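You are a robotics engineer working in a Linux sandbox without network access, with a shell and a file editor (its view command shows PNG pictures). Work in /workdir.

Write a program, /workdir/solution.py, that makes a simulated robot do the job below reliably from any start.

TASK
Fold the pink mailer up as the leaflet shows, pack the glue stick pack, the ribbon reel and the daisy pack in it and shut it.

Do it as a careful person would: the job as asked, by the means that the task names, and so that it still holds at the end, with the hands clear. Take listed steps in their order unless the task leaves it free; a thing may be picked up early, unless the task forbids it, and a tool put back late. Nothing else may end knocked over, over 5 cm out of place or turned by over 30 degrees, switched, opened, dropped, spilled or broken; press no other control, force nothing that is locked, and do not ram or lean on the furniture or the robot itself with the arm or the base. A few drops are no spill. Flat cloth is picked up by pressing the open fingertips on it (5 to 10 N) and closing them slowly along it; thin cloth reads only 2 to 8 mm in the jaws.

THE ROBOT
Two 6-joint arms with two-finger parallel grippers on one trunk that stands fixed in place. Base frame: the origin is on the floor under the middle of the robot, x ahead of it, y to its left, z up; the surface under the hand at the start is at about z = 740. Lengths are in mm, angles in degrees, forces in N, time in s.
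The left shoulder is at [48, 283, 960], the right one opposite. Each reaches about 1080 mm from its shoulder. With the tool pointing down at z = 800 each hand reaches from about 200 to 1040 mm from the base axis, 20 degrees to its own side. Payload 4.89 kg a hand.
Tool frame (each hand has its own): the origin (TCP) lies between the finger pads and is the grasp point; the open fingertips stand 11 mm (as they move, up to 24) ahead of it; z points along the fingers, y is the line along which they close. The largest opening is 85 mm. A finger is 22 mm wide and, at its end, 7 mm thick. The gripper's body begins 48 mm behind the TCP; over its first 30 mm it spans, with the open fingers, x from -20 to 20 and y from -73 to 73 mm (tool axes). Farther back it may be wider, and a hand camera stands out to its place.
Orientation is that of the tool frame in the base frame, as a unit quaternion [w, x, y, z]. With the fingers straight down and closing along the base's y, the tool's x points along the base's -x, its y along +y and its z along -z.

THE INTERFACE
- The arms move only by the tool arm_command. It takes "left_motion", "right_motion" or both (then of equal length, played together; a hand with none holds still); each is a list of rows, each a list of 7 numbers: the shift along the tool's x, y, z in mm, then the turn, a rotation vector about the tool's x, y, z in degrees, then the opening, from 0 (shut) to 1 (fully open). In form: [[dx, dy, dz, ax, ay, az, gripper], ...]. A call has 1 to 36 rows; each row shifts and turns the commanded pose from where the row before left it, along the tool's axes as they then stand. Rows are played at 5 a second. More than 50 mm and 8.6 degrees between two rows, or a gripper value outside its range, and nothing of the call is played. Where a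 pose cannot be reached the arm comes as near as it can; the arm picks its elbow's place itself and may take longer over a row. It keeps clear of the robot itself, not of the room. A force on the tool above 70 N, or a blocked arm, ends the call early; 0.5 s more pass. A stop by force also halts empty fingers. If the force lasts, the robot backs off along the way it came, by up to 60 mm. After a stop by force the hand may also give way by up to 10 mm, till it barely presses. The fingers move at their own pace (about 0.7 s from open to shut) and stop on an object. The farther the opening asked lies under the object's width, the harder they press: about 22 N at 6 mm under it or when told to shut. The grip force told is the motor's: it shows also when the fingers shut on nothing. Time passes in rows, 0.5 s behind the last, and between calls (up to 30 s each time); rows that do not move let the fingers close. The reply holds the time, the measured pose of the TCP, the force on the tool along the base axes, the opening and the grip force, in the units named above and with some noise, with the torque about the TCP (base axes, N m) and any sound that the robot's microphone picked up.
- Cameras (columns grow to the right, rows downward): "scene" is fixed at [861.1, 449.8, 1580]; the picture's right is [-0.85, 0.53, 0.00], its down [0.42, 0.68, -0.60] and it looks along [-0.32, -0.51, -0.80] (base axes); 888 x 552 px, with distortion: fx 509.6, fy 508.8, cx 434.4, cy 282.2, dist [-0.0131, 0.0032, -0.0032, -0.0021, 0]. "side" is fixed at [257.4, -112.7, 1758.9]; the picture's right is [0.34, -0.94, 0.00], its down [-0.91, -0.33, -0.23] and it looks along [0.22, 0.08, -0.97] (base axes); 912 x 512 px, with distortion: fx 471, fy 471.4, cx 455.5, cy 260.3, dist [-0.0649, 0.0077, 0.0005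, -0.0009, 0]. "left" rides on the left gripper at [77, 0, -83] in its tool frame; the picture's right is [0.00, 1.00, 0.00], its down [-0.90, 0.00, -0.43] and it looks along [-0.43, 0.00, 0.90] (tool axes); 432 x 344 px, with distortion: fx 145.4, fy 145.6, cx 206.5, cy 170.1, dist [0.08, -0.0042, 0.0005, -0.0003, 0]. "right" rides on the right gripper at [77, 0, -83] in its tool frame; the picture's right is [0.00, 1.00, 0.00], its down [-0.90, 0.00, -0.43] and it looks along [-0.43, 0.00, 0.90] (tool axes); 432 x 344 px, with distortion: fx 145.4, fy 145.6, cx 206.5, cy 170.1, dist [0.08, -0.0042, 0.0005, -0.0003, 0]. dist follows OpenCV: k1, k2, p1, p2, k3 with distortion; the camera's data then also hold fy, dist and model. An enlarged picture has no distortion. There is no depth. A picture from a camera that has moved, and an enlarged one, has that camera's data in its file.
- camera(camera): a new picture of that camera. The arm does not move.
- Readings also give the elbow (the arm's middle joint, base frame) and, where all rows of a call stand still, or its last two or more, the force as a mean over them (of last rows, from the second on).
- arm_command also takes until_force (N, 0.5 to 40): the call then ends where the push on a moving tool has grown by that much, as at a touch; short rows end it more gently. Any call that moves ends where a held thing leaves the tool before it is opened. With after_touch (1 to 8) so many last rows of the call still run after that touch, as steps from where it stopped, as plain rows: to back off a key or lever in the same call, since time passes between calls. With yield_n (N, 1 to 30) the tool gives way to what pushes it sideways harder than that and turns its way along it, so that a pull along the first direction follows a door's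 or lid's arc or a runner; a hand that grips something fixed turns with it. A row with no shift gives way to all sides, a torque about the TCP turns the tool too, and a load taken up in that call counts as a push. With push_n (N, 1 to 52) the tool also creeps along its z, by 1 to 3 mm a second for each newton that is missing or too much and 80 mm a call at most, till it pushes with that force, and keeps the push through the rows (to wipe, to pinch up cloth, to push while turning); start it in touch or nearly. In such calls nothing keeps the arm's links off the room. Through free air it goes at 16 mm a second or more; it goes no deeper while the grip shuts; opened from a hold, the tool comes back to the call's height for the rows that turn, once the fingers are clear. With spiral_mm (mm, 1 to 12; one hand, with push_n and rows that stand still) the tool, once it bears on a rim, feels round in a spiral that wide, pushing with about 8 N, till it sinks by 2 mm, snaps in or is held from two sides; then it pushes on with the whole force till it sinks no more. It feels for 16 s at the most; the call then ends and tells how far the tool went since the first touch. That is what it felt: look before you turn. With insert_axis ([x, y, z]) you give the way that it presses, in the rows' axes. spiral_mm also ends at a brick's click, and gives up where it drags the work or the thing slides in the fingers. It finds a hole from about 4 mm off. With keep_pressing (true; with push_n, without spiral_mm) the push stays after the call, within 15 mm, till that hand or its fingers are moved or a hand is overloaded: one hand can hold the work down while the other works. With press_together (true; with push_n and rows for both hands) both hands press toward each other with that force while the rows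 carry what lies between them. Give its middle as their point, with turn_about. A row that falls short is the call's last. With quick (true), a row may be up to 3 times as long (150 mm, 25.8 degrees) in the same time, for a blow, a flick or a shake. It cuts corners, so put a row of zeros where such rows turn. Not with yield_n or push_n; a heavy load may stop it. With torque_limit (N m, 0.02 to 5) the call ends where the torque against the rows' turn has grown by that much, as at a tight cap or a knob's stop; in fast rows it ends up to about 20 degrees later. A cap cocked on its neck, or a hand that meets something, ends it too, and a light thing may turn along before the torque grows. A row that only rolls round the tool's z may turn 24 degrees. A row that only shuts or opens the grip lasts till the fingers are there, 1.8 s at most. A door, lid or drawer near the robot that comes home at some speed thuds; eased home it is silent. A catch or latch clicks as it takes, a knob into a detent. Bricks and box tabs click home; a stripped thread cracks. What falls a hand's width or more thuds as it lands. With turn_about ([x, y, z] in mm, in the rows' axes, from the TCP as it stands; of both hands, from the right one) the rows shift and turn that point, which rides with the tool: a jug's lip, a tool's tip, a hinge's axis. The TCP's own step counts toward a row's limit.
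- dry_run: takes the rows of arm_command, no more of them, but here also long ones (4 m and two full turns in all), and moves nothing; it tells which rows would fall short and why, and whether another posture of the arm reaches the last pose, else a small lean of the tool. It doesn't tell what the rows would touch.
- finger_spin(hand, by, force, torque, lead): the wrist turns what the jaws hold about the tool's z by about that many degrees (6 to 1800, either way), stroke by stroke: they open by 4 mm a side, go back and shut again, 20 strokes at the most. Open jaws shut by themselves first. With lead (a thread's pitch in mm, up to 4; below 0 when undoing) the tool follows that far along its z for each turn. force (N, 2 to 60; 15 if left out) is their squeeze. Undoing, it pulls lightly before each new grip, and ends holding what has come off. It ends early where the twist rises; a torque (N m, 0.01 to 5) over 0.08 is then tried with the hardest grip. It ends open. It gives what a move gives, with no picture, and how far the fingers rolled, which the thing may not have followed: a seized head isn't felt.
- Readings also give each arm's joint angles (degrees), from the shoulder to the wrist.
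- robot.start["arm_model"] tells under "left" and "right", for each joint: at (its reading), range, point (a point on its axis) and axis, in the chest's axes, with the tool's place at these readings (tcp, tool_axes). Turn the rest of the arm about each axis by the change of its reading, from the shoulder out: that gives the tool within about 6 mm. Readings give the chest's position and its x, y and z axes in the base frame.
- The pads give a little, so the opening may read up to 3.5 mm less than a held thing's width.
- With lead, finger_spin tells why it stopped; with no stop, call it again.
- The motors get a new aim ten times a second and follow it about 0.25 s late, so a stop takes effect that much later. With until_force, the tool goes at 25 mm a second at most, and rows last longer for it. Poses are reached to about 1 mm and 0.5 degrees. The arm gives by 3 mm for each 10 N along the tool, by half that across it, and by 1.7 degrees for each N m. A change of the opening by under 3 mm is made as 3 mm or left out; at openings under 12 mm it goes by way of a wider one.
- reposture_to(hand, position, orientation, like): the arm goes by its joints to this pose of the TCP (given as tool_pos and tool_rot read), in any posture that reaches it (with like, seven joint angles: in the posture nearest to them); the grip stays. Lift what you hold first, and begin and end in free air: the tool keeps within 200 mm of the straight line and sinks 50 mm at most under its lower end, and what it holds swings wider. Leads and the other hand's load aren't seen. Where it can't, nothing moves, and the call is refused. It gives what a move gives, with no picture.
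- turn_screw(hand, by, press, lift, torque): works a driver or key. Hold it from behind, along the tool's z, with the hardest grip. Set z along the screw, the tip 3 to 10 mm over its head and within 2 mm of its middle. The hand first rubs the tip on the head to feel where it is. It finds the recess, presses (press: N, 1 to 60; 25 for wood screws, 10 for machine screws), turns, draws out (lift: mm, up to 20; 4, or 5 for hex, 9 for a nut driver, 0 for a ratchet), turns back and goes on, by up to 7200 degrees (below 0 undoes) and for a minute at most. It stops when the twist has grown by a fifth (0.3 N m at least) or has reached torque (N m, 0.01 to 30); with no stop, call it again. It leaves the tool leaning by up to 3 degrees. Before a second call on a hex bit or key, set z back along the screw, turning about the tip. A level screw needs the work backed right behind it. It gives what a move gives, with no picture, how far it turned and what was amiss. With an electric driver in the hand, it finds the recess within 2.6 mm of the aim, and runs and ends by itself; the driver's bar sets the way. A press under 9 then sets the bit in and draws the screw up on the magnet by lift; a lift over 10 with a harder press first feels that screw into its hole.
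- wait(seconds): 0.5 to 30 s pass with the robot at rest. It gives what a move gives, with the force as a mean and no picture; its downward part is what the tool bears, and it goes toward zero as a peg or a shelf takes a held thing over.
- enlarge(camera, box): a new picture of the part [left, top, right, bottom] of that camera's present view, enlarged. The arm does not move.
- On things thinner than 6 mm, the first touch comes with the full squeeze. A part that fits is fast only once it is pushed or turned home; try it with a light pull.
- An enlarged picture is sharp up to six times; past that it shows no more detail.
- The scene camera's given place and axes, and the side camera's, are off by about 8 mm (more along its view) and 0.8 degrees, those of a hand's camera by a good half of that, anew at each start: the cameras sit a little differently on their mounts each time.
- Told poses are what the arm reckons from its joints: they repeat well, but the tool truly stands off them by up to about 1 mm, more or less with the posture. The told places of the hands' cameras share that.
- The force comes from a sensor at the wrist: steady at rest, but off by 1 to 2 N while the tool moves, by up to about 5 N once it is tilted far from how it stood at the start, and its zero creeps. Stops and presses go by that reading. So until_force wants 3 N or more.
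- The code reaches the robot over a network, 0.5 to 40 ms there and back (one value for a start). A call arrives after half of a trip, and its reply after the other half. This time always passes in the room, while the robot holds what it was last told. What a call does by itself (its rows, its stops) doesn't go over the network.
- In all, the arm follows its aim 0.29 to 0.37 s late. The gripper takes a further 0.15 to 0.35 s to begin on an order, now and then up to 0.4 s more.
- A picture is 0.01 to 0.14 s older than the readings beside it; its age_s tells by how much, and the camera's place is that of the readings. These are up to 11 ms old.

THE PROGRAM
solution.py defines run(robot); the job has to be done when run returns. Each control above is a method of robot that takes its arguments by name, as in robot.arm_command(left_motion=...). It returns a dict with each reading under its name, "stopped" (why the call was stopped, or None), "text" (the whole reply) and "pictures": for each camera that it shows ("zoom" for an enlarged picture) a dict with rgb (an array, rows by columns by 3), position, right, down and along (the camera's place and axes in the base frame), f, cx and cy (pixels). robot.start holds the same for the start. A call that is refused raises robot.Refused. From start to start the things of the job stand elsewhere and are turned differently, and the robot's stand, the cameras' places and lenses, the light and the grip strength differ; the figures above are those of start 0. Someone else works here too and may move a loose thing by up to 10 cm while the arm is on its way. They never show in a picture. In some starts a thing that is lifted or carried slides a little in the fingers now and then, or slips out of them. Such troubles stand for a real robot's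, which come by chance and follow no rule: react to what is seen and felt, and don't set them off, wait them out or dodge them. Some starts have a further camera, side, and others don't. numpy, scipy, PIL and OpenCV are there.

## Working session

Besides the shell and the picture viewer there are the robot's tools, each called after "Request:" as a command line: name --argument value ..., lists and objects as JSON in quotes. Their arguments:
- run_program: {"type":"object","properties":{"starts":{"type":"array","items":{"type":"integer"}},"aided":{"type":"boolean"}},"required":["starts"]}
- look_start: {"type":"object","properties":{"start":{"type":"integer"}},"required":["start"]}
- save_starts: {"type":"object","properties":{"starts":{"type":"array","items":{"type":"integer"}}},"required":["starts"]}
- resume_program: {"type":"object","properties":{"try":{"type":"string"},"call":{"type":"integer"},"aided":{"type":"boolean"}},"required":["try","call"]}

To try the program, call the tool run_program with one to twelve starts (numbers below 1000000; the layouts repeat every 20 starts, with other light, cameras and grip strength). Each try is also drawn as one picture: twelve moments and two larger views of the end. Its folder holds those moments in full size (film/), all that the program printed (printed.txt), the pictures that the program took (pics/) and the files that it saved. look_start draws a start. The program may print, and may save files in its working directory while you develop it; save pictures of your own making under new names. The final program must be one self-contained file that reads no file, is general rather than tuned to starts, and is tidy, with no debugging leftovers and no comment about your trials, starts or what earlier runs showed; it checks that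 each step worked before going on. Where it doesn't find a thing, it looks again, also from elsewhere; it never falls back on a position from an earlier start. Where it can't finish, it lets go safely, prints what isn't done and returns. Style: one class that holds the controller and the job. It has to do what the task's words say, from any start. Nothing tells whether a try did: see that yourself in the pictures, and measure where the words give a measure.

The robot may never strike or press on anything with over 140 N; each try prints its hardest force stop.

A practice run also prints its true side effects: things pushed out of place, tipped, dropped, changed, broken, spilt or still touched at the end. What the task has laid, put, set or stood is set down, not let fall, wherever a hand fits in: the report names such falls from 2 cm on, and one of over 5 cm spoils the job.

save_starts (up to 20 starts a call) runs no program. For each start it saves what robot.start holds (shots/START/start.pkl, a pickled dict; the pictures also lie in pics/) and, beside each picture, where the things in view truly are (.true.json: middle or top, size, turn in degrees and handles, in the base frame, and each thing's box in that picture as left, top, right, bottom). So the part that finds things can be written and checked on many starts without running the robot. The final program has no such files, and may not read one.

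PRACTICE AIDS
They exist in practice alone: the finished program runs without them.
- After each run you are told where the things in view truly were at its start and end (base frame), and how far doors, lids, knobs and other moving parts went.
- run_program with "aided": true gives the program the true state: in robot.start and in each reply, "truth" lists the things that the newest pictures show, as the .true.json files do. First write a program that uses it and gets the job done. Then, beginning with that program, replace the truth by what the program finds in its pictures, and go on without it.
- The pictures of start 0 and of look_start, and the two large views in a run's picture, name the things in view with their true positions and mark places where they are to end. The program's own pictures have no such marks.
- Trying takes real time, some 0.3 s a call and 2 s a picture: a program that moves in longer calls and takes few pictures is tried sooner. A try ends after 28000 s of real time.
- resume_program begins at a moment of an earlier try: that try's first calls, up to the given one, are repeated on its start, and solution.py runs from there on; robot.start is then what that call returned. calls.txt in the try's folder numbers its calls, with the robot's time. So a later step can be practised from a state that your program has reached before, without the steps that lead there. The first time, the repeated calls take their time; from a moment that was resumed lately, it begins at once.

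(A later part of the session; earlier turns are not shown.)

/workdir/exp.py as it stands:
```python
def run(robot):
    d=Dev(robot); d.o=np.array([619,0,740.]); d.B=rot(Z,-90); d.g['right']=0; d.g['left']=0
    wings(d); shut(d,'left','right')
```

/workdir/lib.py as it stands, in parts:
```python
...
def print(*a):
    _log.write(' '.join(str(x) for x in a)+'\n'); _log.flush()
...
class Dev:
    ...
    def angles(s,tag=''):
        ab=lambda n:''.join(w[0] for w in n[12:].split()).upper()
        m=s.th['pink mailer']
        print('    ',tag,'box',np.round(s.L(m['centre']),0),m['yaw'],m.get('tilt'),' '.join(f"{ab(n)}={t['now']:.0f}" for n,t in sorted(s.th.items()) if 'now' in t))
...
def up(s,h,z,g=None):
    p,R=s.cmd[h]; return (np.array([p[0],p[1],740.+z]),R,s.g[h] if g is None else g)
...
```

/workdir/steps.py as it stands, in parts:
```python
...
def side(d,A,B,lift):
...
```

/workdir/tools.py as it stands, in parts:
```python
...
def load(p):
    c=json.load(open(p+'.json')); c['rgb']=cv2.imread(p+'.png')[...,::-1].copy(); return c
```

```bash
mkdir -p /workdir/src && cd /workdir/src && cat > a_geo.py <<'E'
"""Folds the pink mailer, packs the three goods into it and shuts it.

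Mailer frame: the origin is on the table under the middle of the base panel, X runs along the
base's length, Y toward the lid and Z up.  A pose is (x, y, yaw) in the robot's base frame.
Lengths are in mm, angles in degrees.
"""
import re

import cv2
import numpy as np
from scipy.optimize import least_squares
from scipy.spatial.transform import Rotation

X, Y, Z = np.eye(3)
TABLE = 740.0
SIDE = {"left": 1, "right": -1}
OTHER = {"left": "right", "right": "left"}
STROKE = 85.0
FIRST_JOINT = np.array([60.0, 420.0])      # of the left arm; the right one mirrors it
GOODS = {"ribbon reel": (52, 52, 18), "daisy pack": (55, 55, 18), "glue stick pack": (105, 46, 16)}
LID_HINGE = np.array([0, 56.5, 64.5])
LID_LENGTH = 109.6


# ---------------------------------------------------------------- geometry

def sin(angle):
    return np.sin(np.radians(angle))


def cos(angle):
    return np.cos(np.radians(angle))


def wrap(angle):
    return (angle + 180) % 360 - 180


def unit(v):
    return np.asarray(v, float) / np.linalg.norm(v)


def rot(axis, angle):
    return Rotation.from_rotvec(unit(axis) * np.radians(angle)).as_matrix()


def frame(z, x):
    """Tool axes with the fingers along z and the camera toward x."""
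    z = unit(z)
    x = unit(x - z * (x @ z))
    return np.column_stack([x, np.cross(z, x), z])


def lean(toward, angle, camera):
    """Tool axes for fingers that point down, with the body leaning toward a level direction."""
    return frame(-Z * cos(angle) - unit(toward) * sin(angle), camera)


def finger_reach(opening):
    """How far the fingertips stand ahead of the TCP."""
    def swing(half):
        return np.sqrt(57.15 ** 2 - (half - 5.1) ** 2)
    return 11 + 0.95 * (swing(STROKE * opening / 2) - swing(STROKE / 2))


def against(point, normal, axes, half=5.0):
    """Where the shut fingertips' middle is when they just touch a plane from its normal's side."""
    return point + normal * (11 * abs(normal @ axes[:, 0]) + half * abs(normal @ axes[:, 1]))


def unrolled(hand, position, z):
    """Tool axes at a TCP position and finger direction with the last joint at zero."""
    w = (position - 242 * z)[:2] - FIRST_JOINT * [1, SIDE[hand]]
    a = np.arctan2(w[1], w[0]) + SIDE[hand] * np.arcsin(min(1, 134 / np.linalg.norm(w)))
    return frame(z, np.cross([-np.sin(a), np.cos(a), 0], z))


def roll_of(hand, position, axes):
    local = unrolled(hand, position, axes[:, 2]).T @ axes
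    return np.degrees(np.arctan2(local[1, 0], local[0, 0]))


def place(pose, points):
    """Points of the mailer's frame in the base frame."""
    return np.asarray(points, float) @ rot(Z, pose[2]).T + [pose[0], pose[1], TABLE]


def poses_between(start, end):
    """Poses that take the mailer from one pose to another, turning about the blank's middle."""
    turn = wrap(end[2] - start[2])
    a, b = place(start, 60 * Y), place(end, 60 * Y)
    count = int(max(abs(turn) / 6, np.linalg.norm(b - a) / 25)) + 1
    poses = []
    for t in np.arange(1, count + 1) / count:
        yaw = start[2] + turn * t
        poses.append(np.r_[(a + (b - a) * t - rot(Z, yaw) @ (60 * Y))[:2], yaw])
    return poses


def along_lid(angle):
    """Direction from hinge to free edge of a panel that is turned forward from upright."""
    return np.array([0, -sin(angle), cos(angle)])


# ---------------------------------------------------------------- the mailer's panels

def mailer_panels():
    """For each panel: parent, a point and the axis of its crease, and its outline when flat."""
    def mirrored(half):
        return half + [(-x, y) for x, y in half[::-1]]

    notch = [(10 * cos(a), -119.4 + 10 * sin(a)) for a in (75, 45, 20, 0)]
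    panels = {
        "base": (None, None, None, mirrored([(98.3, -56.5), (98.3, 56.5)])),
        "front": ("base", (0, -56.5), -X, mirrored(notch + [(95, -119.4), (95, -56.5)])),
        "back": ("base", (0, 56.5), X, mirrored([(95, 56.5), (95, 119.4)])),
        "lid": ("back", (0, 119.4), X, mirrored([(87, 119.4), (87, 229)])),
        "flap": ("lid", (0, 229), X, mirrored([(82, 229), (82, 270), (77, 281), (66, 286)]))}
    ear = [(95, 59), (147, 59), (147, 102), (122, 116), (95, 117)]
    wing = [(87, 122), (100, 125), (120, 141), (133, 158), (140, 172), (140, 204), (87, 223)]
    sides = {
        "front ear": ("front", 95, [(x, -y) for x, y in ear]),
        "back ear": ("back", 95, ear),
        "outer": ("base", 98.3, [(98.3, -58), (161.3, -58), (161.3, 58), (98.3, 58)]),
        "top": ("{} outer", 161.3, [(161.3, -55), (168, -55), (168, 55), (161.3, 55)]),
        "inner": ("{} top", 168, [(168, -53.5), (228.5, -51), (228.5, 51), (168, 53.5)]),
        "wing": ("lid", 87, wing)}
    for hand, sign in SIDE.items():
        for name, (parent, crease, outline) in sides.items():
            panels[f"{hand} {name}"] = (parent.format(hand), (-sign * crease, 0), sign * Y,
                                        [(-sign * x, y) for x, y in outline])
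    return panels


def rim(outline, spacing):
    """Points along a polygon, with the outward normals there."""
    corners = np.array(outline, float)
    following = np.roll(corners, -1, 0)
    way = np.sign(np.sum(corners[:, 0] * following[:, 1] - corners[:, 1] * following[:, 0]))
    points, normals = [], []
    for a, b in zip(corners, following):
        count = max(1, round(np.linalg.norm(b - a) / spacing))
        points += [a + (b - a) * (i + 0.5) / count for i in range(count)]
        normals += [way * unit([b[1] - a[1], a[0] - b[0]])] * count
    return np.array(points), np.array(normals)


PANELS = mailer_panels()
RIMS = {name: rim(panel[3], 6) for name, panel in PANELS.items()}
PANEL_ENDS = np.cumsum([len(points) for points, _ in RIMS.values()])[:-1]


def mailer_rims(angles):
    """Rim points of all panels at these crease angles, their outward and their face normals."""
    frames, points, outward, faces = {}, [], [], []
    for name, (parent, crease, axis, _) in PANELS.items():
        turn, shift = np.eye(3), np.zeros(3)
        if parent:
            fold, centre = rot(axis, angles.get(name, 0)), np.array([*crease, 1.5])
            turn, shift = frames[parent]
            turn, shift = turn @ fold, shift + turn @ (centre - fold @ centre)
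        frames[name] = turn, shift
        flat, normals = RIMS[name]
        points.append(flat @ turn[:, :2].T + 1.5 * turn[:, 2] + shift)
        outward.append(normals @ turn[:, :2].T)
        faces.append(np.tile(turn[:, 2], (len(flat), 1)))
    return np.vstack(points), np.vstack(outward), np.vstack(faces)
E
cat > b_vis.py <<'E'


# ---------------------------------------------------------------- pictures

def make_view(name, picture, mount):
    """A picture with its camera, and maps that tell card (+1) from wood (-1)."""
    view = {key: np.asarray(picture[key], float) for key in ("position", "right", "down", "along")}
    view.update(name=name, mount=mount, error=np.zeros(6), rgb=np.asarray(picture["rgb"], np.float32),
                focal=np.array([picture["f"], picture.get("fy", picture["f"])]),
                centre=np.array([picture["cx"], picture["cy"]]),
                dist=np.asarray(picture["dist"] if "dist" in picture else np.zeros(5), float))
    r, g, b = np.moveaxis(np.log(cv2.GaussianBlur(view["rgb"], (0, 0), 0.6) + 8), 2, 0)
    lit = r > np.log(70)
    view["blue"] = b - g
    view["pale"] = (lit & (b - g > -0.15) & ((r - g > 0.13) | (r > np.log(240)))).astype(np.float32)
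    view["wood"] = (lit & (b - g < -0.17) & (r - g > 0.05)).astype(np.float32)
    view["card"] = (lit & (b - g > -0.1) & (r - g > 0.12 - 2 * np.maximum(0, b - g))) - view["wood"]
    return view


def camera_of(view, error=None):
    """The camera's place and axes, corrected by a shift and a turn on its mount."""
    error = view["error"] if error is None else error
    turn = Rotation.from_rotvec(view["mount"] @ np.radians(error[3:])).as_matrix()
    return (view["position"] + view["mount"] @ error[:3],
            turn @ np.column_stack([view["right"], view["down"], view["along"]]))


def project(view, points, error=None):
    """Pixels of points of the base frame, and whether each lies before the lens."""
    eye, axes = camera_of(view, error)
    local = (points - eye) @ axes
    x, y = np.moveaxis(local[..., :2] / np.maximum(local[..., 2:], 10), -1, 0)
    r2 = x * x + y * y
    ahead = (local[..., 2] > 10) & (r2 < 4)
    shrink = np.sqrt(4 / np.maximum(r2, 4))
    x, y, r2 = x * shrink, y * shrink, np.minimum(r2, 4)
    k1, k2, p1, p2, k3 = view["dist"]
    radial = 1 + r2 * (k1 + r2 * (k2 + r2 * k3))
    bent = np.stack([x * radial + 2 * p1 * x * y + p2 * (r2 + 2 * x * x),
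                     y * radial + p1 * (r2 + 2 * y * y) + 2 * p2 * x * y], -1)
    return bent * view["focal"] + view["centre"], ahead


def sample(image, pixels):
    """Values of an image at a two-dimensional array of pixels; zero outside it."""
    return cv2.remap(image, pixels.astype(np.float32), None, cv2.INTER_LINEAR)


def grid(xs, ys, height):
    """Level points at a height over the table, in rows along x and columns along y."""
    return np.stack([*np.meshgrid(xs, ys, indexing="ij"), np.full((len(xs), len(ys)), TABLE + height)], -1)


def from_above(view, key, points):
    """One of a view's maps as it looks on a level grid."""
    pixels, ahead = project(view, points)
    return sample(view[key], np.where(ahead[..., None], pixels, -9))


def facing(view, pose, rims, error=None):
    """The rims of the card's faces that are turned to the camera, in the base frame."""
    points, faces = place(pose, rims[0]), rims[2] @ rot(Z, pose[2]).T
    toward = np.sum((view["position"] - points) * faces, 1, keepdims=True)
    return points + 1.5 * faces * np.tanh(toward / 10)


def silhouette(view, pose, rims):
    """Mask of the pixels that the mailer would cover."""
    mask = np.zeros(view["blue"].shape, np.uint8)
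    pixels, _ = project(view, facing(view, pose, rims))
    for panel in np.split(np.round(pixels * 8).astype(np.int32), PANEL_ENDS):
        cv2.fillPoly(mask, [panel], 1, shift=3)
    return cv2.morphologyEx(mask, cv2.MORPH_CLOSE, np.ones((3, 3), np.uint8)).astype(np.float32)


def contour(view, pose, rims):
    """Which rim points lie on the silhouette's border: indices, pixels, normals, pixels per mm."""
    points, turn = facing(view, pose, rims), rot(Z, pose[2])
    pixels, ahead = project(view, points)
    tangent = project(view, points + np.cross(rims[2], rims[1]) @ turn.T)[0] - pixels
    normals = tangent[:, ::-1] * [1, -1] / (np.linalg.norm(tangent, axis=1, keepdims=True) + 1e-9)
    outward = project(view, points + rims[1] @ turn.T)[0] - pixels
    normals *= np.sign(np.sum(normals * outward, 1, keepdims=True))
    cover = sample(silhouette(view, pose, rims), pixels[:, None] + normals[:, None] * np.c_[[-3, 2.5, 5]])
    index = np.flatnonzero(ahead & (cover[:, 0] > 0.9) & (cover[:, 1:].max(1) < 0.1))
    scale = view["focal"][0] / ((points[index] - view["position"]) @ view["along"])
    return index, pixels[index], normals[index], scale


def card_edges(view, pose, rims, reach):
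    """Steps from card to wood within some mm of the border: indices, pixels, normals, pixels per mm."""
    index, pixels, normals, scale = contour(view, pose, rims)
    if not len(index):
        return index, pixels, normals, scale
    steps = np.arange(-20, 20.1, 0.5)
    line = pixels[:, None] + normals[:, None] * steps[:, None]
    blue, pale, wood = (sample(view[key], line) for key in ("blue", "pale", "wood"))
    inside, outside = np.roll(blue, 4, 1), np.roll(blue, -4, 1)
    level = blue - (inside + outside) / 2
    after = np.roll(level, -1, 1)
    crossing = ((level >= 0) & (after < 0) & (inside - outside > 0.12) & (np.roll(pale, 5, 1) > 0.7)
                & (np.roll(wood, -6, 1) > 0.7) & (abs(steps) <= np.clip(reach * scale, 1.5, 16)[:, None]))
    best = np.argmin(np.where(crossing, abs(steps), 99), 1)
    rows = np.flatnonzero(crossing.any(1))
    a, b = level[rows, best[rows]], after[rows, best[rows]]
    found = pixels[rows] + normals[rows] * (steps[best[rows]] + 0.5 * a / (a - b))[:, None]
    return index[rows], found, normals[rows], scale[rows]


def search_mailer(views, pose, angles, span, turn):
    """The pose, within some mm and degrees of a guess, that best covers the card in the views."""
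    rims = mailer_rims(angles)
    for step, turn_step in ((20, 10), (6, 3)):
        shifts = np.arange(-(span // step), span // step + 1) * step
        offsets = grid(shifts, shifts, -TABLE).reshape(-1, 1, 3)
        yaws = pose[2] + np.arange(-(turn // turn_step), turn // turn_step + 1) * turn_step
        scores = np.zeros((len(yaws), len(offsets)))
        for view in views:
            index = contour(view, pose, rims)[0][::2] if angles else FLAT_BORDER
            card = cv2.GaussianBlur(view["card"], (0, 0), 1.5)
            for i, yaw in enumerate(yaws if len(index) else []):
                for way in (-1, 1):
                    points = place([*pose[:2], yaw], rims[0][index] + way * (step / 2 + 3) * rims[1][index])
                    pixels, ahead = project(view, points + offsets)
                    scores[i] -= way * np.sum(sample(card, pixels) * ahead, 1)
        i, j = np.unravel_index(np.argmax(scores - 0.01 * np.linalg.norm(offsets[:, 0], axis=1)), scores.shape)
        pose, span, turn = np.array([*(pose[:2] + offsets[j, 0, :2]), yaws[i]]), 18, 9
    return pose


def search_angle(views, pose, angles, name, choices):
    """The angle of one crease at which the mailer best covers the card in the views."""
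    def cover(angle):
        rims = mailer_rims({**angles, name: angle})
        return sum(np.sum(silhouette(view, pose, rims) * view["card"]) for view in views)
    return max(choices, key=lambda angle: cover(angle) - abs(angle - angles.get(name, 0)))


def fit_mailer(views, pose, angles, creases=(), cameras=()):
    """Fits the pose, the named creases and the named cameras' mounts to the card's edges."""
    guess = np.r_[pose, [angles.get(name, 0) for name in creases], np.zeros(6 * len(cameras))]
    mounts = [[4.5] * 3 + [0.45] * 3 if name in SIDE else [9] * 3 + [0.8] * 3 for name in cameras]
    spread = np.r_[20, 20, 8, [12] * len(creases), np.ravel(mounts)]

    def unpack(x):
        errors = dict(zip(cameras, x[3 + len(creases):].reshape(-1, 6)))
        return x[:3], {**angles, **dict(zip(creases, x[3:]))}, errors

    def residuals(x):
        at, folds, errors = unpack(x)
        rims = mailer_rims(folds) if creases else start_rims
        parts = [0.5 * (x - guess) / spread]
        for view, (index, found, normals, _) in zip(views, edges):
            pixels, _ = project(view, facing(view, at, [r[index] for r in rims]), errors.get(view["name"]))
            parts.append(0.7 * np.sum((pixels - found) * normals, 1))
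        return np.concatenate(parts)

    x = guess
    for reach in (18, 9, 4):
        start_rims = mailer_rims(unpack(x)[1])
        edges = [card_edges(view, x[:3], start_rims, reach) for view in views]
        x = least_squares(residuals, x, loss="cauchy", f_scale=reach / 6, x_scale=spread, max_nfev=12).x
        for view in views:
            view["error"] = unpack(x)[2].get(view["name"], view["error"])
    return unpack(x)[:2]


def agreement(views, pose, angles):
    """How many border points the views confirm, and their share of those that can be judged."""
    rims, confirmed, denied = mailer_rims(angles), 0, 0
    for view in views:
        index, pixels, normals, scale = contour(view, pose, rims)
        if len(index):
            offsets = normals * (2.5 + 3 * scale)[:, None]
            inside, outside = sample(view["card"], np.stack([pixels - offsets, pixels + offsets]))
            confirmed += np.sum((inside > 0.5) & (outside < -0.5))
            denied += np.sum((inside < -0.5) | (outside > 0.5))
    return confirmed, confirmed / max(1, confirmed + denied)


def flat_border():
    """Indices of rim points on the flat blank's outer border."""
    points, outward, _ = mailer_rims({})
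    polygons = [np.float32(panel[3]) for panel in PANELS.values()]
    return np.flatnonzero([all(cv2.pointPolygonTest(polygon, tuple(p), False) < 0 for polygon in polygons)
                           for p in (points + 10 * outward)[:, :2]])[::3]


FLAT_BORDER = flat_border()
E
cat > ../vt.py <<'E'
import sys,glob,json,pickle,time,os
for f in('a_geo','b_vis','c_goods'):
    if os.path.exists(f'/workdir/src/{f}.py'): exec(open(f'/workdir/src/{f}.py').read())
np.set_printoptions(suppress=True,precision=1,linewidth=200)
def truth(d):
    T={}
    for f in glob.glob(d+'/pics/*.true.json'):
        t=json.load(open(f)); t=t if isinstance(t,list) else t.get('things',t)
        for x in t: T[x['name']]=x
    return T
def loadview(p,name):
    c=json.load(open(p+'.json')); c['rgb']=cv2.imread(p+'.png')[...,::-1].copy()
    mount=np.eye(3)
    if name in SIDE:
        C=np.column_stack([c['right'],c['down'],c['along']]); a=np.arctan2(.43,.9)
        mount=C@np.array([[0,1,0],[-np.cos(a),0,-np.sin(a)],[-np.sin(a),0,np.cos(a)]])
    return make_view(name,c,mount)
SH=sorted(glob.glob('/workdir/shots/*'),key=lambda s:int(s.split('/')[-1]))
def draw(v,pose,angles,k=2):
    im=cv2.resize(v['rgb'][...,::-1].astype('u1'),None,fx=k,fy=k,interpolation=cv2.INTER_CUBIC); rims=mailer_rims(angles)
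    for p in contour(v,pose,rims)[1]: cv2.circle(im,tuple(int(q) for q in (p+.5)*k),1,(255,0,0),-1)
    for p in card_edges(v,pose,rims,4)[1]: cv2.circle(im,tuple(int(q) for q in (p+.5)*k),1,(0,160,0),-1)
    return im
E
cd ..; cat > /tmp/t.py <<'E'
exec(open('/workdir/vt.py').read())
R={}
for d in SH:
    T=truth(d); m=T['pink mailer']; tp=np.array([*m['centre'][:2],m['yaw']])
    V=[loadview(f'{d}/pics/000_{c}',c) for c in('left','right','scene')]
    t=time.time(); p0=search_mailer(V,np.array([620,0,0.]),{},300,180); t1=time.time()-t
    p,_=fit_mailer(V,p0,{},cameras=('left','right','scene')); e=p-tp; e[2]=wrap(e[2]); e0=p0-tp; e0[2]=wrap(e0[2])
    print(d[15:],e0,e,'%d %.2f'%agreement(V,p,{}),'%.1f %.1f'%(t1,time.time()-t-t1),T['daisy pack']['foot_top_z'])
    rims=mailer_rims({})
    for v in V:
        i,f,n,s=card_edges(v,p,rims,6); r=np.sum((f-project(v,facing(v,p,[q[i] for q in rims]))[0])*n,1)/s
        for a,b in zip(i,r): R.setdefault(a,[]).append(b)
pickle.dump(R,open('/tmp/R.pkl','wb'))
E
python3 /tmp/t.py
```

```text
0 [-2.  0.  1.] [-0.9  3.7 -0.3] 705 0.99 3.5 0.6 [740.0, 758.0]
1 [2. 3. 1.] [ 1.9 -1.8  0.1] 680 1.00 3.1 0.6 [740.0, 758.0]
2 [ 0.  6. -1.] [-3.2 -1.9  0.4] 518 0.98 3.1 0.5 [740.0, 758.0]
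3 [-3.  6. -1.] [0.6 0.7 0.4] 731 0.96 3.8 0.6 [740.0, 758.0]
4 [-1.  1.  0.] [-5.4 -0.4  0.3] 719 1.00 2.9 0.6 [740.0, 758.0]
5 [-3.  0. -1.] [-2.7 -0.9  0.4] 657 1.00 3.1 0.4 [740.0, 758.0]
6 [-4. -3.  1.] [-6.3 -3.5  0.1] 621 0.98 2.8 0.4 [740.0, 758.0]
7 [ 4.  0. -1.] [-3.6 -2.1 -0.6] 568 0.99 3.1 0.5 [740.0, 758.0]
8 [3. 7. 1.] [-2.1 -3.8 -0.3] 615 1.00 3.0 0.5 [740.0, 758.0]
9 [-2.  2.  1.] [ -0.2 -10.9   0.3] 763 1.00 2.9 0.8 [740.0, 758.0]
10 [  8. -12.   2.] [-1.9 -1.4  0.2] 556 0.99 3.2 0.5 [740.0, 758.0]
11 [ 4.  0. -1.] [-0.4  7.8  0.3] 510 0.99 3.1 0.5 [740.0, 758.0]
12 [-1. -2.  1.] [-5.6  4.4 -0.3] 670 1.00 3.0 0.5 [740.0, 758.0]
13 [-8.  1.  0.] [-2.9 -2.5  0.7] 692 1.00 2.9 0.5 [740.0, 758.0]
14 [-5.  1. -1.] [-3.5  3.5 -0.5] 721 1.00 2.9 0.5 [740.0, 758.0]
15 [ 5. -7. -1.] [-2.9  1.5 -0.2] 508 0.96 2.9 0.5 [740.0, 758.0]
16 [ 3. -3.  0.] [-3.5 -9.1  0.2] 512 0.96 2.9 0.6 [740.0, 758.0]
17 [-1. -6.  1.] [-0.8  1.6  0.2] 750 1.00 3.1 0.6 [740.0, 758.0]
18 [-13.   3.  -1.] [-9.7 -2.4  0. ] 710 1.00 3.1 0.5 [740.0, 758.0]
19 [ 3. -1. -1.] [-2.6  0.6  0.3] 502 0.99 3.0 0.4 [740.0, 758.0]
31 [-2.  2.  1.] [-1.9  0.2  0.3] 604 1.00 3.4 0.6 [740.0, 758.0]
51 [-16.  -6.  -1.] [-0.3 -1.8  0.5] 596 1.00 3.1 0.6 [740.0, 758.0]
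71 [10. -4.  1.] [2.7 1.8 0.3] 633 0.97 3.2 0.5 [740.0, 758.0]
91 [ 4.  2. -1.] [-1.6 -2.5  0.4] 679 0.99 3.0 0.5 [740.0, 758.0]
111 [4. 2. 1.] [-1.1  2.1  0.3] 694 0.97 3.1 0.6 [740.0, 758.0]
```

```bash
cd /workdir; cat > /tmp/t2.py <<'E'
exec(open('/workdir/vt.py').read())
R=pickle.load(open('/tmp/R.pkl','rb')); P,N,_=mailer_rims({})
im=np.full((880,1000,3),255,'u1'); f=lambda p:(int(500+2*p[0]),int(610-2*p[1]))
for k,v in PANELS.items(): cv2.polylines(im,[np.array([f(p) for p in v[3]])],True,(180,180,180))
for i,r in R.items():
    if len(r)>10:
        m=np.median(r); cv2.line(im,f(P[i]),f(P[i]+N[i]*m*8),(0,0,255) if m>0 else (255,0,0),2)
cv2.imwrite('v/m.jpg',im); print(np.median([np.median(r) for r in R.values()]))
E
python3 /tmp/t2.py
```

```text
0.11467161290410209
```

View /workdir/v/m.jpg

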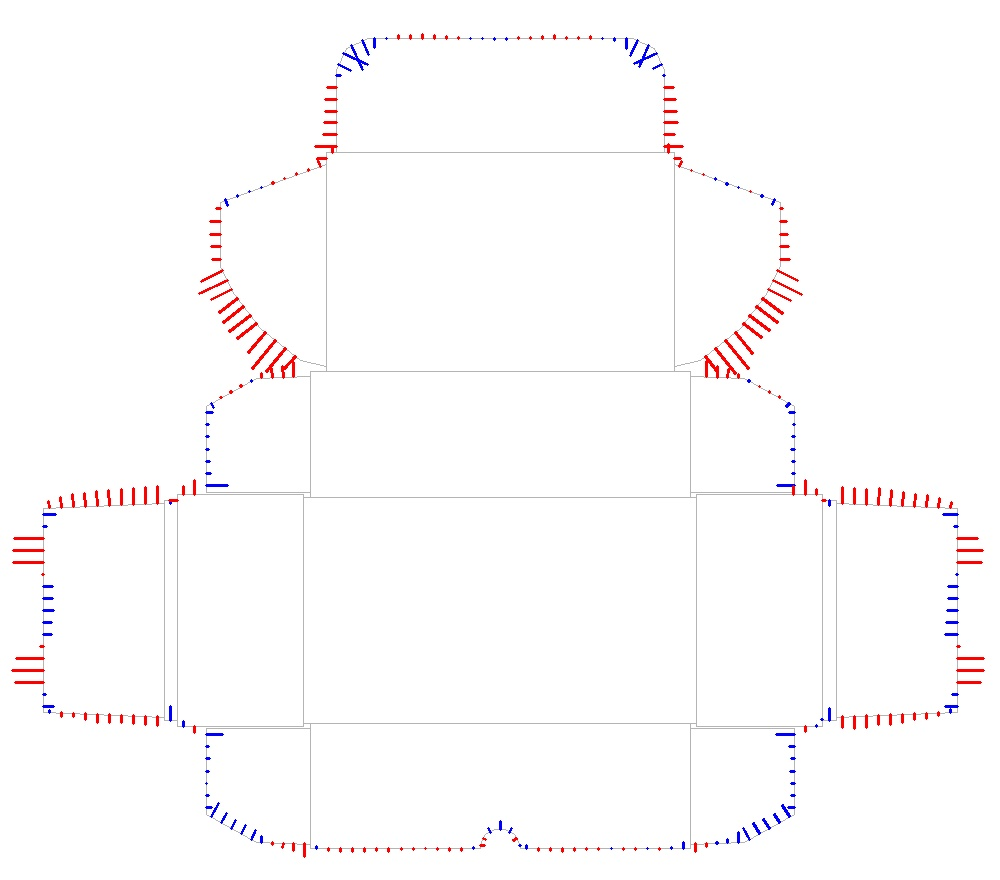

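```bash
cd /workdir && ls && wc -l lib.py steps.py exp.py src/* && cat src/a_geo.py
```

```text
__pycache__
arms.py
dry.py
exp.py
last.sh
lib.py
mk.sh
model.py
mont.py
old_steps.py
pics
runs
shots
solution.py
src
start0
steps.py
tools.py
v
vt.py
  166 lib.py
  176 steps.py
    3 exp.py
  167 src/a_geo.py
  190 src/b_vis.py
  702 total
"""Folds the pink mailer, packs the three goods into it and shuts it.

Mailer frame: the origin is on the table under the middle of the base panel, X runs along the
base's length, Y toward the lid and Z up.  A pose is (x, y, yaw) in the robot's base frame.
Lengths are in mm, angles in degrees.
"""
import re

import cv2
import numpy as np
from scipy.optimize import least_squares
from scipy.spatial.transform import Rotation

X, Y, Z = np.eye(3)
TABLE = 740.0
SIDE = {"left": 1, "right": -1}
OTHER = {"left": "right", "right": "left"}
STROKE = 85.0
FIRST_JOINT = np.array([60.0, 420.0])      # of the left arm; the right one mirrors it
GOODS = {"ribbon reel": (52, 52, 18), "daisy pack": (55, 55, 18), "glue stick pack": (105, 46, 16)}
LID_HINGE = np.array([0, 56.5, 64.5])
LID_LENGTH = 109.6


# ---------------------------------------------------------------- geometry

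def sin(angle):
    return np.sin(np.radians(angle))


def cos(angle):
    return np.cos(np.radians(angle))


def wrap(angle):
    return (angle + 180) % 360 - 180


def unit(v):
    return np.asarray(v, float) / np.linalg.norm(v)


def rot(axis, angle):
    return Rotation.from_rotvec(unit(axis) * np.radians(angle)).as_matrix()


def frame(z, x):
    """Tool axes with the fingers along z and the camera toward x."""
    z = unit(z)
    x = unit(x - z * (x @ z))
    return np.column_stack([x, np.cross(z, x), z])


def lean(toward, angle, camera):
    """Tool axes for fingers that point down, with the body leaning toward a level direction."""
    return frame(-Z * cos(angle) - unit(toward) * sin(angle), camera)


def finger_reach(opening):
    """How far the fingertips stand ahead of the TCP."""
    def swing(half):
        return np.sqrt(57.15 ** 2 - (half - 5.1) ** 2)
    return 11 + 0.95 * (swing(STROKE * opening / 2) - swing(STROKE / 2))


def against(point, normal, axes, half=5.0):
    """Where the shut fingertips' middle is when they just touch a plane from its normal's side."""
    return point + normal * (11 * abs(normal @ axes[:, 0]) + half * abs(normal @ axes[:, 1]))


def unrolled(hand, position, z):
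    """Tool axes at a TCP position and finger direction with the last joint at zero."""
    w = (position - 242 * z)[:2] - FIRST_JOINT * [1, SIDE[hand]]
    a = np.arctan2(w[1], w[0]) + SIDE[hand] * np.arcsin(min(1, 134 / np.linalg.norm(w)))
    return frame(z, np.cross([-np.sin(a), np.cos(a), 0], z))


def roll_of(hand, position, axes):
    local = unrolled(hand, position, axes[:, 2]).T @ axes
    return np.degrees(np.arctan2(local[1, 0], local[0, 0]))


def place(pose, points):
    """Points of the mailer's frame in the base frame."""
    return np.asarray(points, float) @ rot(Z, pose[2]).T + [pose[0], pose[1], TABLE]


def poses_between(start, end):
    """Poses that take the mailer from one pose to another, turning about the blank's middle."""
    turn = wrap(end[2] - start[2])
    a, b = place(start, 60 * Y), place(end, 60 * Y)
    count = int(max(abs(turn) / 6, np.linalg.norm(b - a) / 25)) + 1
    poses = []
    for t in np.arange(1, count + 1) / count:
        yaw = start[2] + turn * t
        poses.append(np.r_[(a + (b - a) * t - rot(Z, yaw) @ (60 * Y))[:2], yaw])
    return poses


def along_lid(angle):
    """Direction from hinge to free edge of a panel that is turned forward from upright."""
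    return np.array([0, -sin(angle), cos(angle)])


# ---------------------------------------------------------------- the mailer's panels

def mailer_panels():
    """For each panel: parent, a point and the axis of its crease, and its outline when flat."""
    def mirrored(half):
        return half + [(-x, y) for x, y in half[::-1]]

    notch = [(10 * cos(a), -119.4 + 10 * sin(a)) for a in (75, 45, 20, 0)]
    panels = {
        "base": (None, None, None, mirrored([(98.3, -56.5), (98.3, 56.5)])),
        "front": ("base", (0, -56.5), -X, mirrored(notch + [(95, -119.4), (95, -56.5)])),
        "back": ("base", (0, 56.5), X, mirrored([(95, 56.5), (95, 119.4)])),
        "lid": ("back", (0, 119.4), X, mirrored([(87, 119.4), (87, 229)])),
        "flap": ("lid", (0, 229), X, mirrored([(82, 229), (82, 270), (77, 281), (66, 286)]))}
    ear = [(95, 59), (147, 59), (147, 102), (122, 116), (95, 117)]
    wing = [(87, 122), (100, 125), (120, 141), (133, 158), (140, 172), (140, 204), (87, 223)]
    sides = {
        "front ear": ("front", 95, [(x, -y) for x, y in ear]),
        "back ear": ("back", 95, ear),
        "outer": ("base", 98.3, [(98.3, -58), (161.3, -58), (161.3, 58), (98.3, 58)]),
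        "top": ("{} outer", 161.3, [(161.3, -55), (168, -55), (168, 55), (161.3, 55)]),
        "inner": ("{} top", 168, [(168, -53.5), (228.5, -51), (228.5, 51), (168, 53.5)]),
        "wing": ("lid", 87, wing)}
    for hand, sign in SIDE.items():
        for name, (parent, crease, outline) in sides.items():
            panels[f"{hand} {name}"] = (parent.format(hand), (-sign * crease, 0), sign * Y,
                                        [(-sign * x, y) for x, y in outline])
    return panels


def rim(outline, spacing):
    """Points along a polygon, with the outward normals there."""
    corners = np.array(outline, float)
    following = np.roll(corners, -1, 0)
    way = np.sign(np.sum(corners[:, 0] * following[:, 1] - corners[:, 1] * following[:, 0]))
    points, normals = [], []
    for a, b in zip(corners, following):
        count = max(1, round(np.linalg.norm(b - a) / spacing))
        points += [a + (b - a) * (i + 0.5) / count for i in range(count)]
        normals += [way * unit([b[1] - a[1], a[0] - b[0]])] * count
    return np.array(points), np.array(normals)


PANELS = mailer_panels()
RIMS = {name: rim(panel[3], 6) for name, panel in PANELS.items()}
PANEL_ENDS = np.cumsum([len(points) for points, _ in RIMS.values()])[:-1]


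def mailer_rims(angles):
    """Rim points of all panels at these crease angles, their outward and their face normals."""
    frames, points, outward, faces = {}, [], [], []
    for name, (parent, crease, axis, _) in PANELS.items():
        turn, shift = np.eye(3), np.zeros(3)
        if parent:
            fold, centre = rot(axis, angles.get(name, 0)), np.array([*crease, 1.5])
            turn, shift = frames[parent]
            turn, shift = turn @ fold, shift + turn @ (centre - fold @ centre)
        frames[name] = turn, shift
        flat, normals = RIMS[name]
        points.append(flat @ turn[:, :2].T + 1.5 * turn[:, 2] + shift)
        outward.append(normals @ turn[:, :2].T)
        faces.append(np.tile(turn[:, 2], (len(flat), 1)))
    return np.vstack(points), np.vstack(outward), np.vstack(faces)
```

```bash
cd /workdir && cat src/b_vis.py && cat vt.py
```

```text
# ---------------------------------------------------------------- pictures

def make_view(name, picture, mount):
    """A picture with its camera, and maps that tell card (+1) from wood (-1)."""
    view = {key: np.asarray(picture[key], float) for key in ("position", "right", "down", "along")}
    view.update(name=name, mount=mount, error=np.zeros(6), rgb=np.asarray(picture["rgb"], np.float32),
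                focal=np.array([picture["f"], picture.get("fy", picture["f"])]),
                centre=np.array([picture["cx"], picture["cy"]]),
                dist=np.asarray(picture["dist"] if "dist" in picture else np.zeros(5), float))
    r, g, b = np.moveaxis(np.log(cv2.GaussianBlur(view["rgb"], (0, 0), 0.6) + 8), 2, 0)
    lit = r > np.log(70)
    view["blue"] = b - g
    view["pale"] = (lit & (b - g > -0.15) & ((r - g > 0.13) | (r > np.log(240)))).astype(np.float32)
    view["wood"] = (lit & (b - g < -0.17) & (r - g > 0.05)).astype(np.float32)
    view["card"] = (lit & (b - g > -0.1) & (r - g > 0.12 - 2 * np.maximum(0, b - g))) - view["wood"]
    return view


def camera_of(view, error=None):
    """The camera's place and axes, corrected by a shift and a turn on its mount."""
    error = view["error"] if error is None else error
    turn = Rotation.from_rotvec(view["mount"] @ np.radians(error[3:])).as_matrix()
    return (view["position"] + view["mount"] @ error[:3],
            turn @ np.column_stack([view["right"], view["down"], view["along"]]))


def project(view, points, error=None):
    """Pixels of points of the base frame, and whether each lies before the lens."""
    eye, axes = camera_of(view, error)
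    local = (points - eye) @ axes
    x, y = np.moveaxis(local[..., :2] / np.maximum(local[..., 2:], 10), -1, 0)
    r2 = x * x + y * y
    ahead = (local[..., 2] > 10) & (r2 < 4)
    shrink = np.sqrt(4 / np.maximum(r2, 4))
    x, y, r2 = x * shrink, y * shrink, np.minimum(r2, 4)
    k1, k2, p1, p2, k3 = view["dist"]
    radial = 1 + r2 * (k1 + r2 * (k2 + r2 * k3))
    bent = np.stack([x * radial + 2 * p1 * x * y + p2 * (r2 + 2 * x * x),
                     y * radial + p1 * (r2 + 2 * y * y) + 2 * p2 * x * y], -1)
    return bent * view["focal"] + view["centre"], ahead


def sample(image, pixels):
    """Values of an image at a two-dimensional array of pixels; zero outside it."""
    return cv2.remap(image, pixels.astype(np.float32), None, cv2.INTER_LINEAR)


def grid(xs, ys, height):
    """Level points at a height over the table, in rows along x and columns along y."""
    return np.stack([*np.meshgrid(xs, ys, indexing="ij"), np.full((len(xs), len(ys)), TABLE + height)], -1)


def from_above(view, key, points):
    """One of a view's maps as it looks on a level grid."""
    pixels, ahead = project(view, points)
    return sample(view[key], np.where(ahead[..., None], pixels, -9))


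def facing(view, pose, rims, error=None):
    """The rims of the card's faces that are turned to the camera, in the base frame."""
    points, faces = place(pose, rims[0]), rims[2] @ rot(Z, pose[2]).T
    toward = np.sum((view["position"] - points) * faces, 1, keepdims=True)
    return points + 1.5 * faces * np.tanh(toward / 10)


def silhouette(view, pose, rims):
    """Mask of the pixels that the mailer would cover."""
    mask = np.zeros(view["blue"].shape, np.uint8)
    pixels, _ = project(view, facing(view, pose, rims))
    for panel in np.split(np.round(pixels * 8).astype(np.int32), PANEL_ENDS):
        cv2.fillPoly(mask, [panel], 1, shift=3)
    return cv2.morphologyEx(mask, cv2.MORPH_CLOSE, np.ones((3, 3), np.uint8)).astype(np.float32)


def contour(view, pose, rims):
    """Which rim points lie on the silhouette's border: indices, pixels, normals, pixels per mm."""
    points, turn = facing(view, pose, rims), rot(Z, pose[2])
    pixels, ahead = project(view, points)
    tangent = project(view, points + np.cross(rims[2], rims[1]) @ turn.T)[0] - pixels
    normals = tangent[:, ::-1] * [1, -1] / (np.linalg.norm(tangent, axis=1, keepdims=True) + 1e-9)
    outward = project(view, points + rims[1] @ turn.T)[0] - pixels
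    normals *= np.sign(np.sum(normals * outward, 1, keepdims=True))
    cover = sample(silhouette(view, pose, rims), pixels[:, None] + normals[:, None] * np.c_[[-3, 2.5, 5]])
    index = np.flatnonzero(ahead & (cover[:, 0] > 0.9) & (cover[:, 1:].max(1) < 0.1))
    scale = view["focal"][0] / ((points[index] - view["position"]) @ view["along"])
    return index, pixels[index], normals[index], scale


def card_edges(view, pose, rims, reach):
    """Steps from card to wood within some mm of the border: indices, pixels, normals, pixels per mm."""
    index, pixels, normals, scale = contour(view, pose, rims)
    if not len(index):
        return index, pixels, normals, scale
    steps = np.arange(-20, 20.1, 0.5)
    line = pixels[:, None] + normals[:, None] * steps[:, None]
    blue, pale, wood = (sample(view[key], line) for key in ("blue", "pale", "wood"))
    inside, outside = np.roll(blue, 4, 1), np.roll(blue, -4, 1)
    level = blue - (inside + outside) / 2
    after = np.roll(level, -1, 1)
    crossing = ((level >= 0) & (after < 0) & (inside - outside > 0.12) & (np.roll(pale, 5, 1) > 0.7)
                & (np.roll(wood, -6, 1) > 0.7) & (abs(steps) <= np.clip(reach * scale, 1.5, 16)[:, None]))
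    best = np.argmin(np.where(crossing, abs(steps), 99), 1)
    rows = np.flatnonzero(crossing.any(1))
    a, b = level[rows, best[rows]], after[rows, best[rows]]
    found = pixels[rows] + normals[rows] * (steps[best[rows]] + 0.5 * a / (a - b))[:, None]
    return index[rows], found, normals[rows], scale[rows]


def search_mailer(views, pose, angles, span, turn):
    """The pose, within some mm and degrees of a guess, that best covers the card in the views."""
    rims = mailer_rims(angles)
    for step, turn_step in ((20, 10), (6, 3)):
        shifts = np.arange(-(span // step), span // step + 1) * step
        offsets = grid(shifts, shifts, -TABLE).reshape(-1, 1, 3)
        yaws = pose[2] + np.arange(-(turn // turn_step), turn // turn_step + 1) * turn_step
        scores = np.zeros((len(yaws), len(offsets)))
        for view in views:
            index = contour(view, pose, rims)[0][::2] if angles else FLAT_BORDER
            card = cv2.GaussianBlur(view["card"], (0, 0), 1.5)
            for i, yaw in enumerate(yaws if len(index) else []):
                for way in (-1, 1):
                    points = place([*pose[:2], yaw], rims[0][index] + way * (step / 2 + 3) * rims[1][index])
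                    pixels, ahead = project(view, points + offsets)
                    scores[i] -= way * np.sum(sample(card, pixels) * ahead, 1)
        i, j = np.unravel_index(np.argmax(scores - 0.01 * np.linalg.norm(offsets[:, 0], axis=1)), scores.shape)
        pose, span, turn = np.array([*(pose[:2] + offsets[j, 0, :2]), yaws[i]]), 18, 9
    return pose


def search_angle(views, pose, angles, name, choices):
    """The angle of one crease at which the mailer best covers the card in the views."""
    def cover(angle):
        rims = mailer_rims({**angles, name: angle})
        return sum(np.sum(silhouette(view, pose, rims) * view["card"]) for view in views)
    return max(choices, key=lambda angle: cover(angle) - abs(angle - angles.get(name, 0)))


def fit_mailer(views, pose, angles, creases=(), cameras=()):
    """Fits the pose, the named creases and the named cameras' mounts to the card's edges."""
    guess = np.r_[pose, [angles.get(name, 0) for name in creases], np.zeros(6 * len(cameras))]
    mounts = [[4.5] * 3 + [0.45] * 3 if name in SIDE else [9] * 3 + [0.8] * 3 for name in cameras]
    spread = np.r_[20, 20, 8, [12] * len(creases), np.ravel(mounts)]

    def unpack(x):
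        errors = dict(zip(cameras, x[3 + len(creases):].reshape(-1, 6)))
        return x[:3], {**angles, **dict(zip(creases, x[3:]))}, errors

    def residuals(x):
        at, folds, errors = unpack(x)
        rims = mailer_rims(folds) if creases else start_rims
        parts = [0.5 * (x - guess) / spread]
        for view, (index, found, normals, _) in zip(views, edges):
            pixels, _ = project(view, facing(view, at, [r[index] for r in rims]), errors.get(view["name"]))
            parts.append(0.7 * np.sum((pixels - found) * normals, 1))
        return np.concatenate(parts)

    x = guess
    for reach in (18, 9, 4):
        start_rims = mailer_rims(unpack(x)[1])
        edges = [card_edges(view, x[:3], start_rims, reach) for view in views]
        x = least_squares(residuals, x, loss="cauchy", f_scale=reach / 6, x_scale=spread, max_nfev=12).x
        for view in views:
            view["error"] = unpack(x)[2].get(view["name"], view["error"])
    return unpack(x)[:2]


def agreement(views, pose, angles):
    """How many border points the views confirm, and their share of those that can be judged."""
    rims, confirmed, denied = mailer_rims(angles), 0, 0
    for view in views:
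        index, pixels, normals, scale = contour(view, pose, rims)
        if len(index):
            offsets = normals * (2.5 + 3 * scale)[:, None]
            inside, outside = sample(view["card"], np.stack([pixels - offsets, pixels + offsets]))
            confirmed += np.sum((inside > 0.5) & (outside < -0.5))
            denied += np.sum((inside < -0.5) | (outside > 0.5))
    return confirmed, confirmed / max(1, confirmed + denied)


def flat_border():
    """Indices of rim points on the flat blank's outer border."""
    points, outward, _ = mailer_rims({})
    polygons = [np.float32(panel[3]) for panel in PANELS.values()]
    return np.flatnonzero([all(cv2.pointPolygonTest(polygon, tuple(p), False) < 0 for polygon in polygons)
                           for p in (points + 10 * outward)[:, :2]])[::3]


FLAT_BORDER = flat_border()
import sys,glob,json,pickle,time,os
for f in('a_geo','b_vis','c_goods'):
    if os.path.exists(f'/workdir/src/{f}.py'): exec(open(f'/workdir/src/{f}.py').read())
np.set_printoptions(suppress=True,precision=1,linewidth=200)
def truth(d):
    T={}
    for f in glob.glob(d+'/pics/*.true.json'):
        t=json.load(open(f)); t=t if isinstance(t,list) else t.get('things',t)
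        for x in t: T[x['name']]=x
    return T
def loadview(p,name):
    c=json.load(open(p+'.json')); c['rgb']=cv2.imread(p+'.png')[...,::-1].copy()
    mount=np.eye(3)
    if name in SIDE:
        C=np.column_stack([c['right'],c['down'],c['along']]); a=np.arctan2(.43,.9)
        mount=C@np.array([[0,1,0],[-np.cos(a),0,-np.sin(a)],[-np.sin(a),0,np.cos(a)]])
    return make_view(name,c,mount)
SH=sorted(glob.glob('/workdir/shots/*'),key=lambda s:int(s.split('/')[-1]))
def draw(v,pose,angles,k=2):
    im=cv2.resize(v['rgb'][...,::-1].astype('u1'),None,fx=k,fy=k,interpolation=cv2.INTER_CUBIC); rims=mailer_rims(angles)
    for p in contour(v,pose,rims)[1]: cv2.circle(im,tuple(int(q) for q in (p+.5)*k),1,(255,0,0),-1)
    for p in card_edges(v,pose,rims,4)[1]: cv2.circle(im,tuple(int(q) for q in (p+.5)*k),1,(0,160,0),-1)
    return im
```

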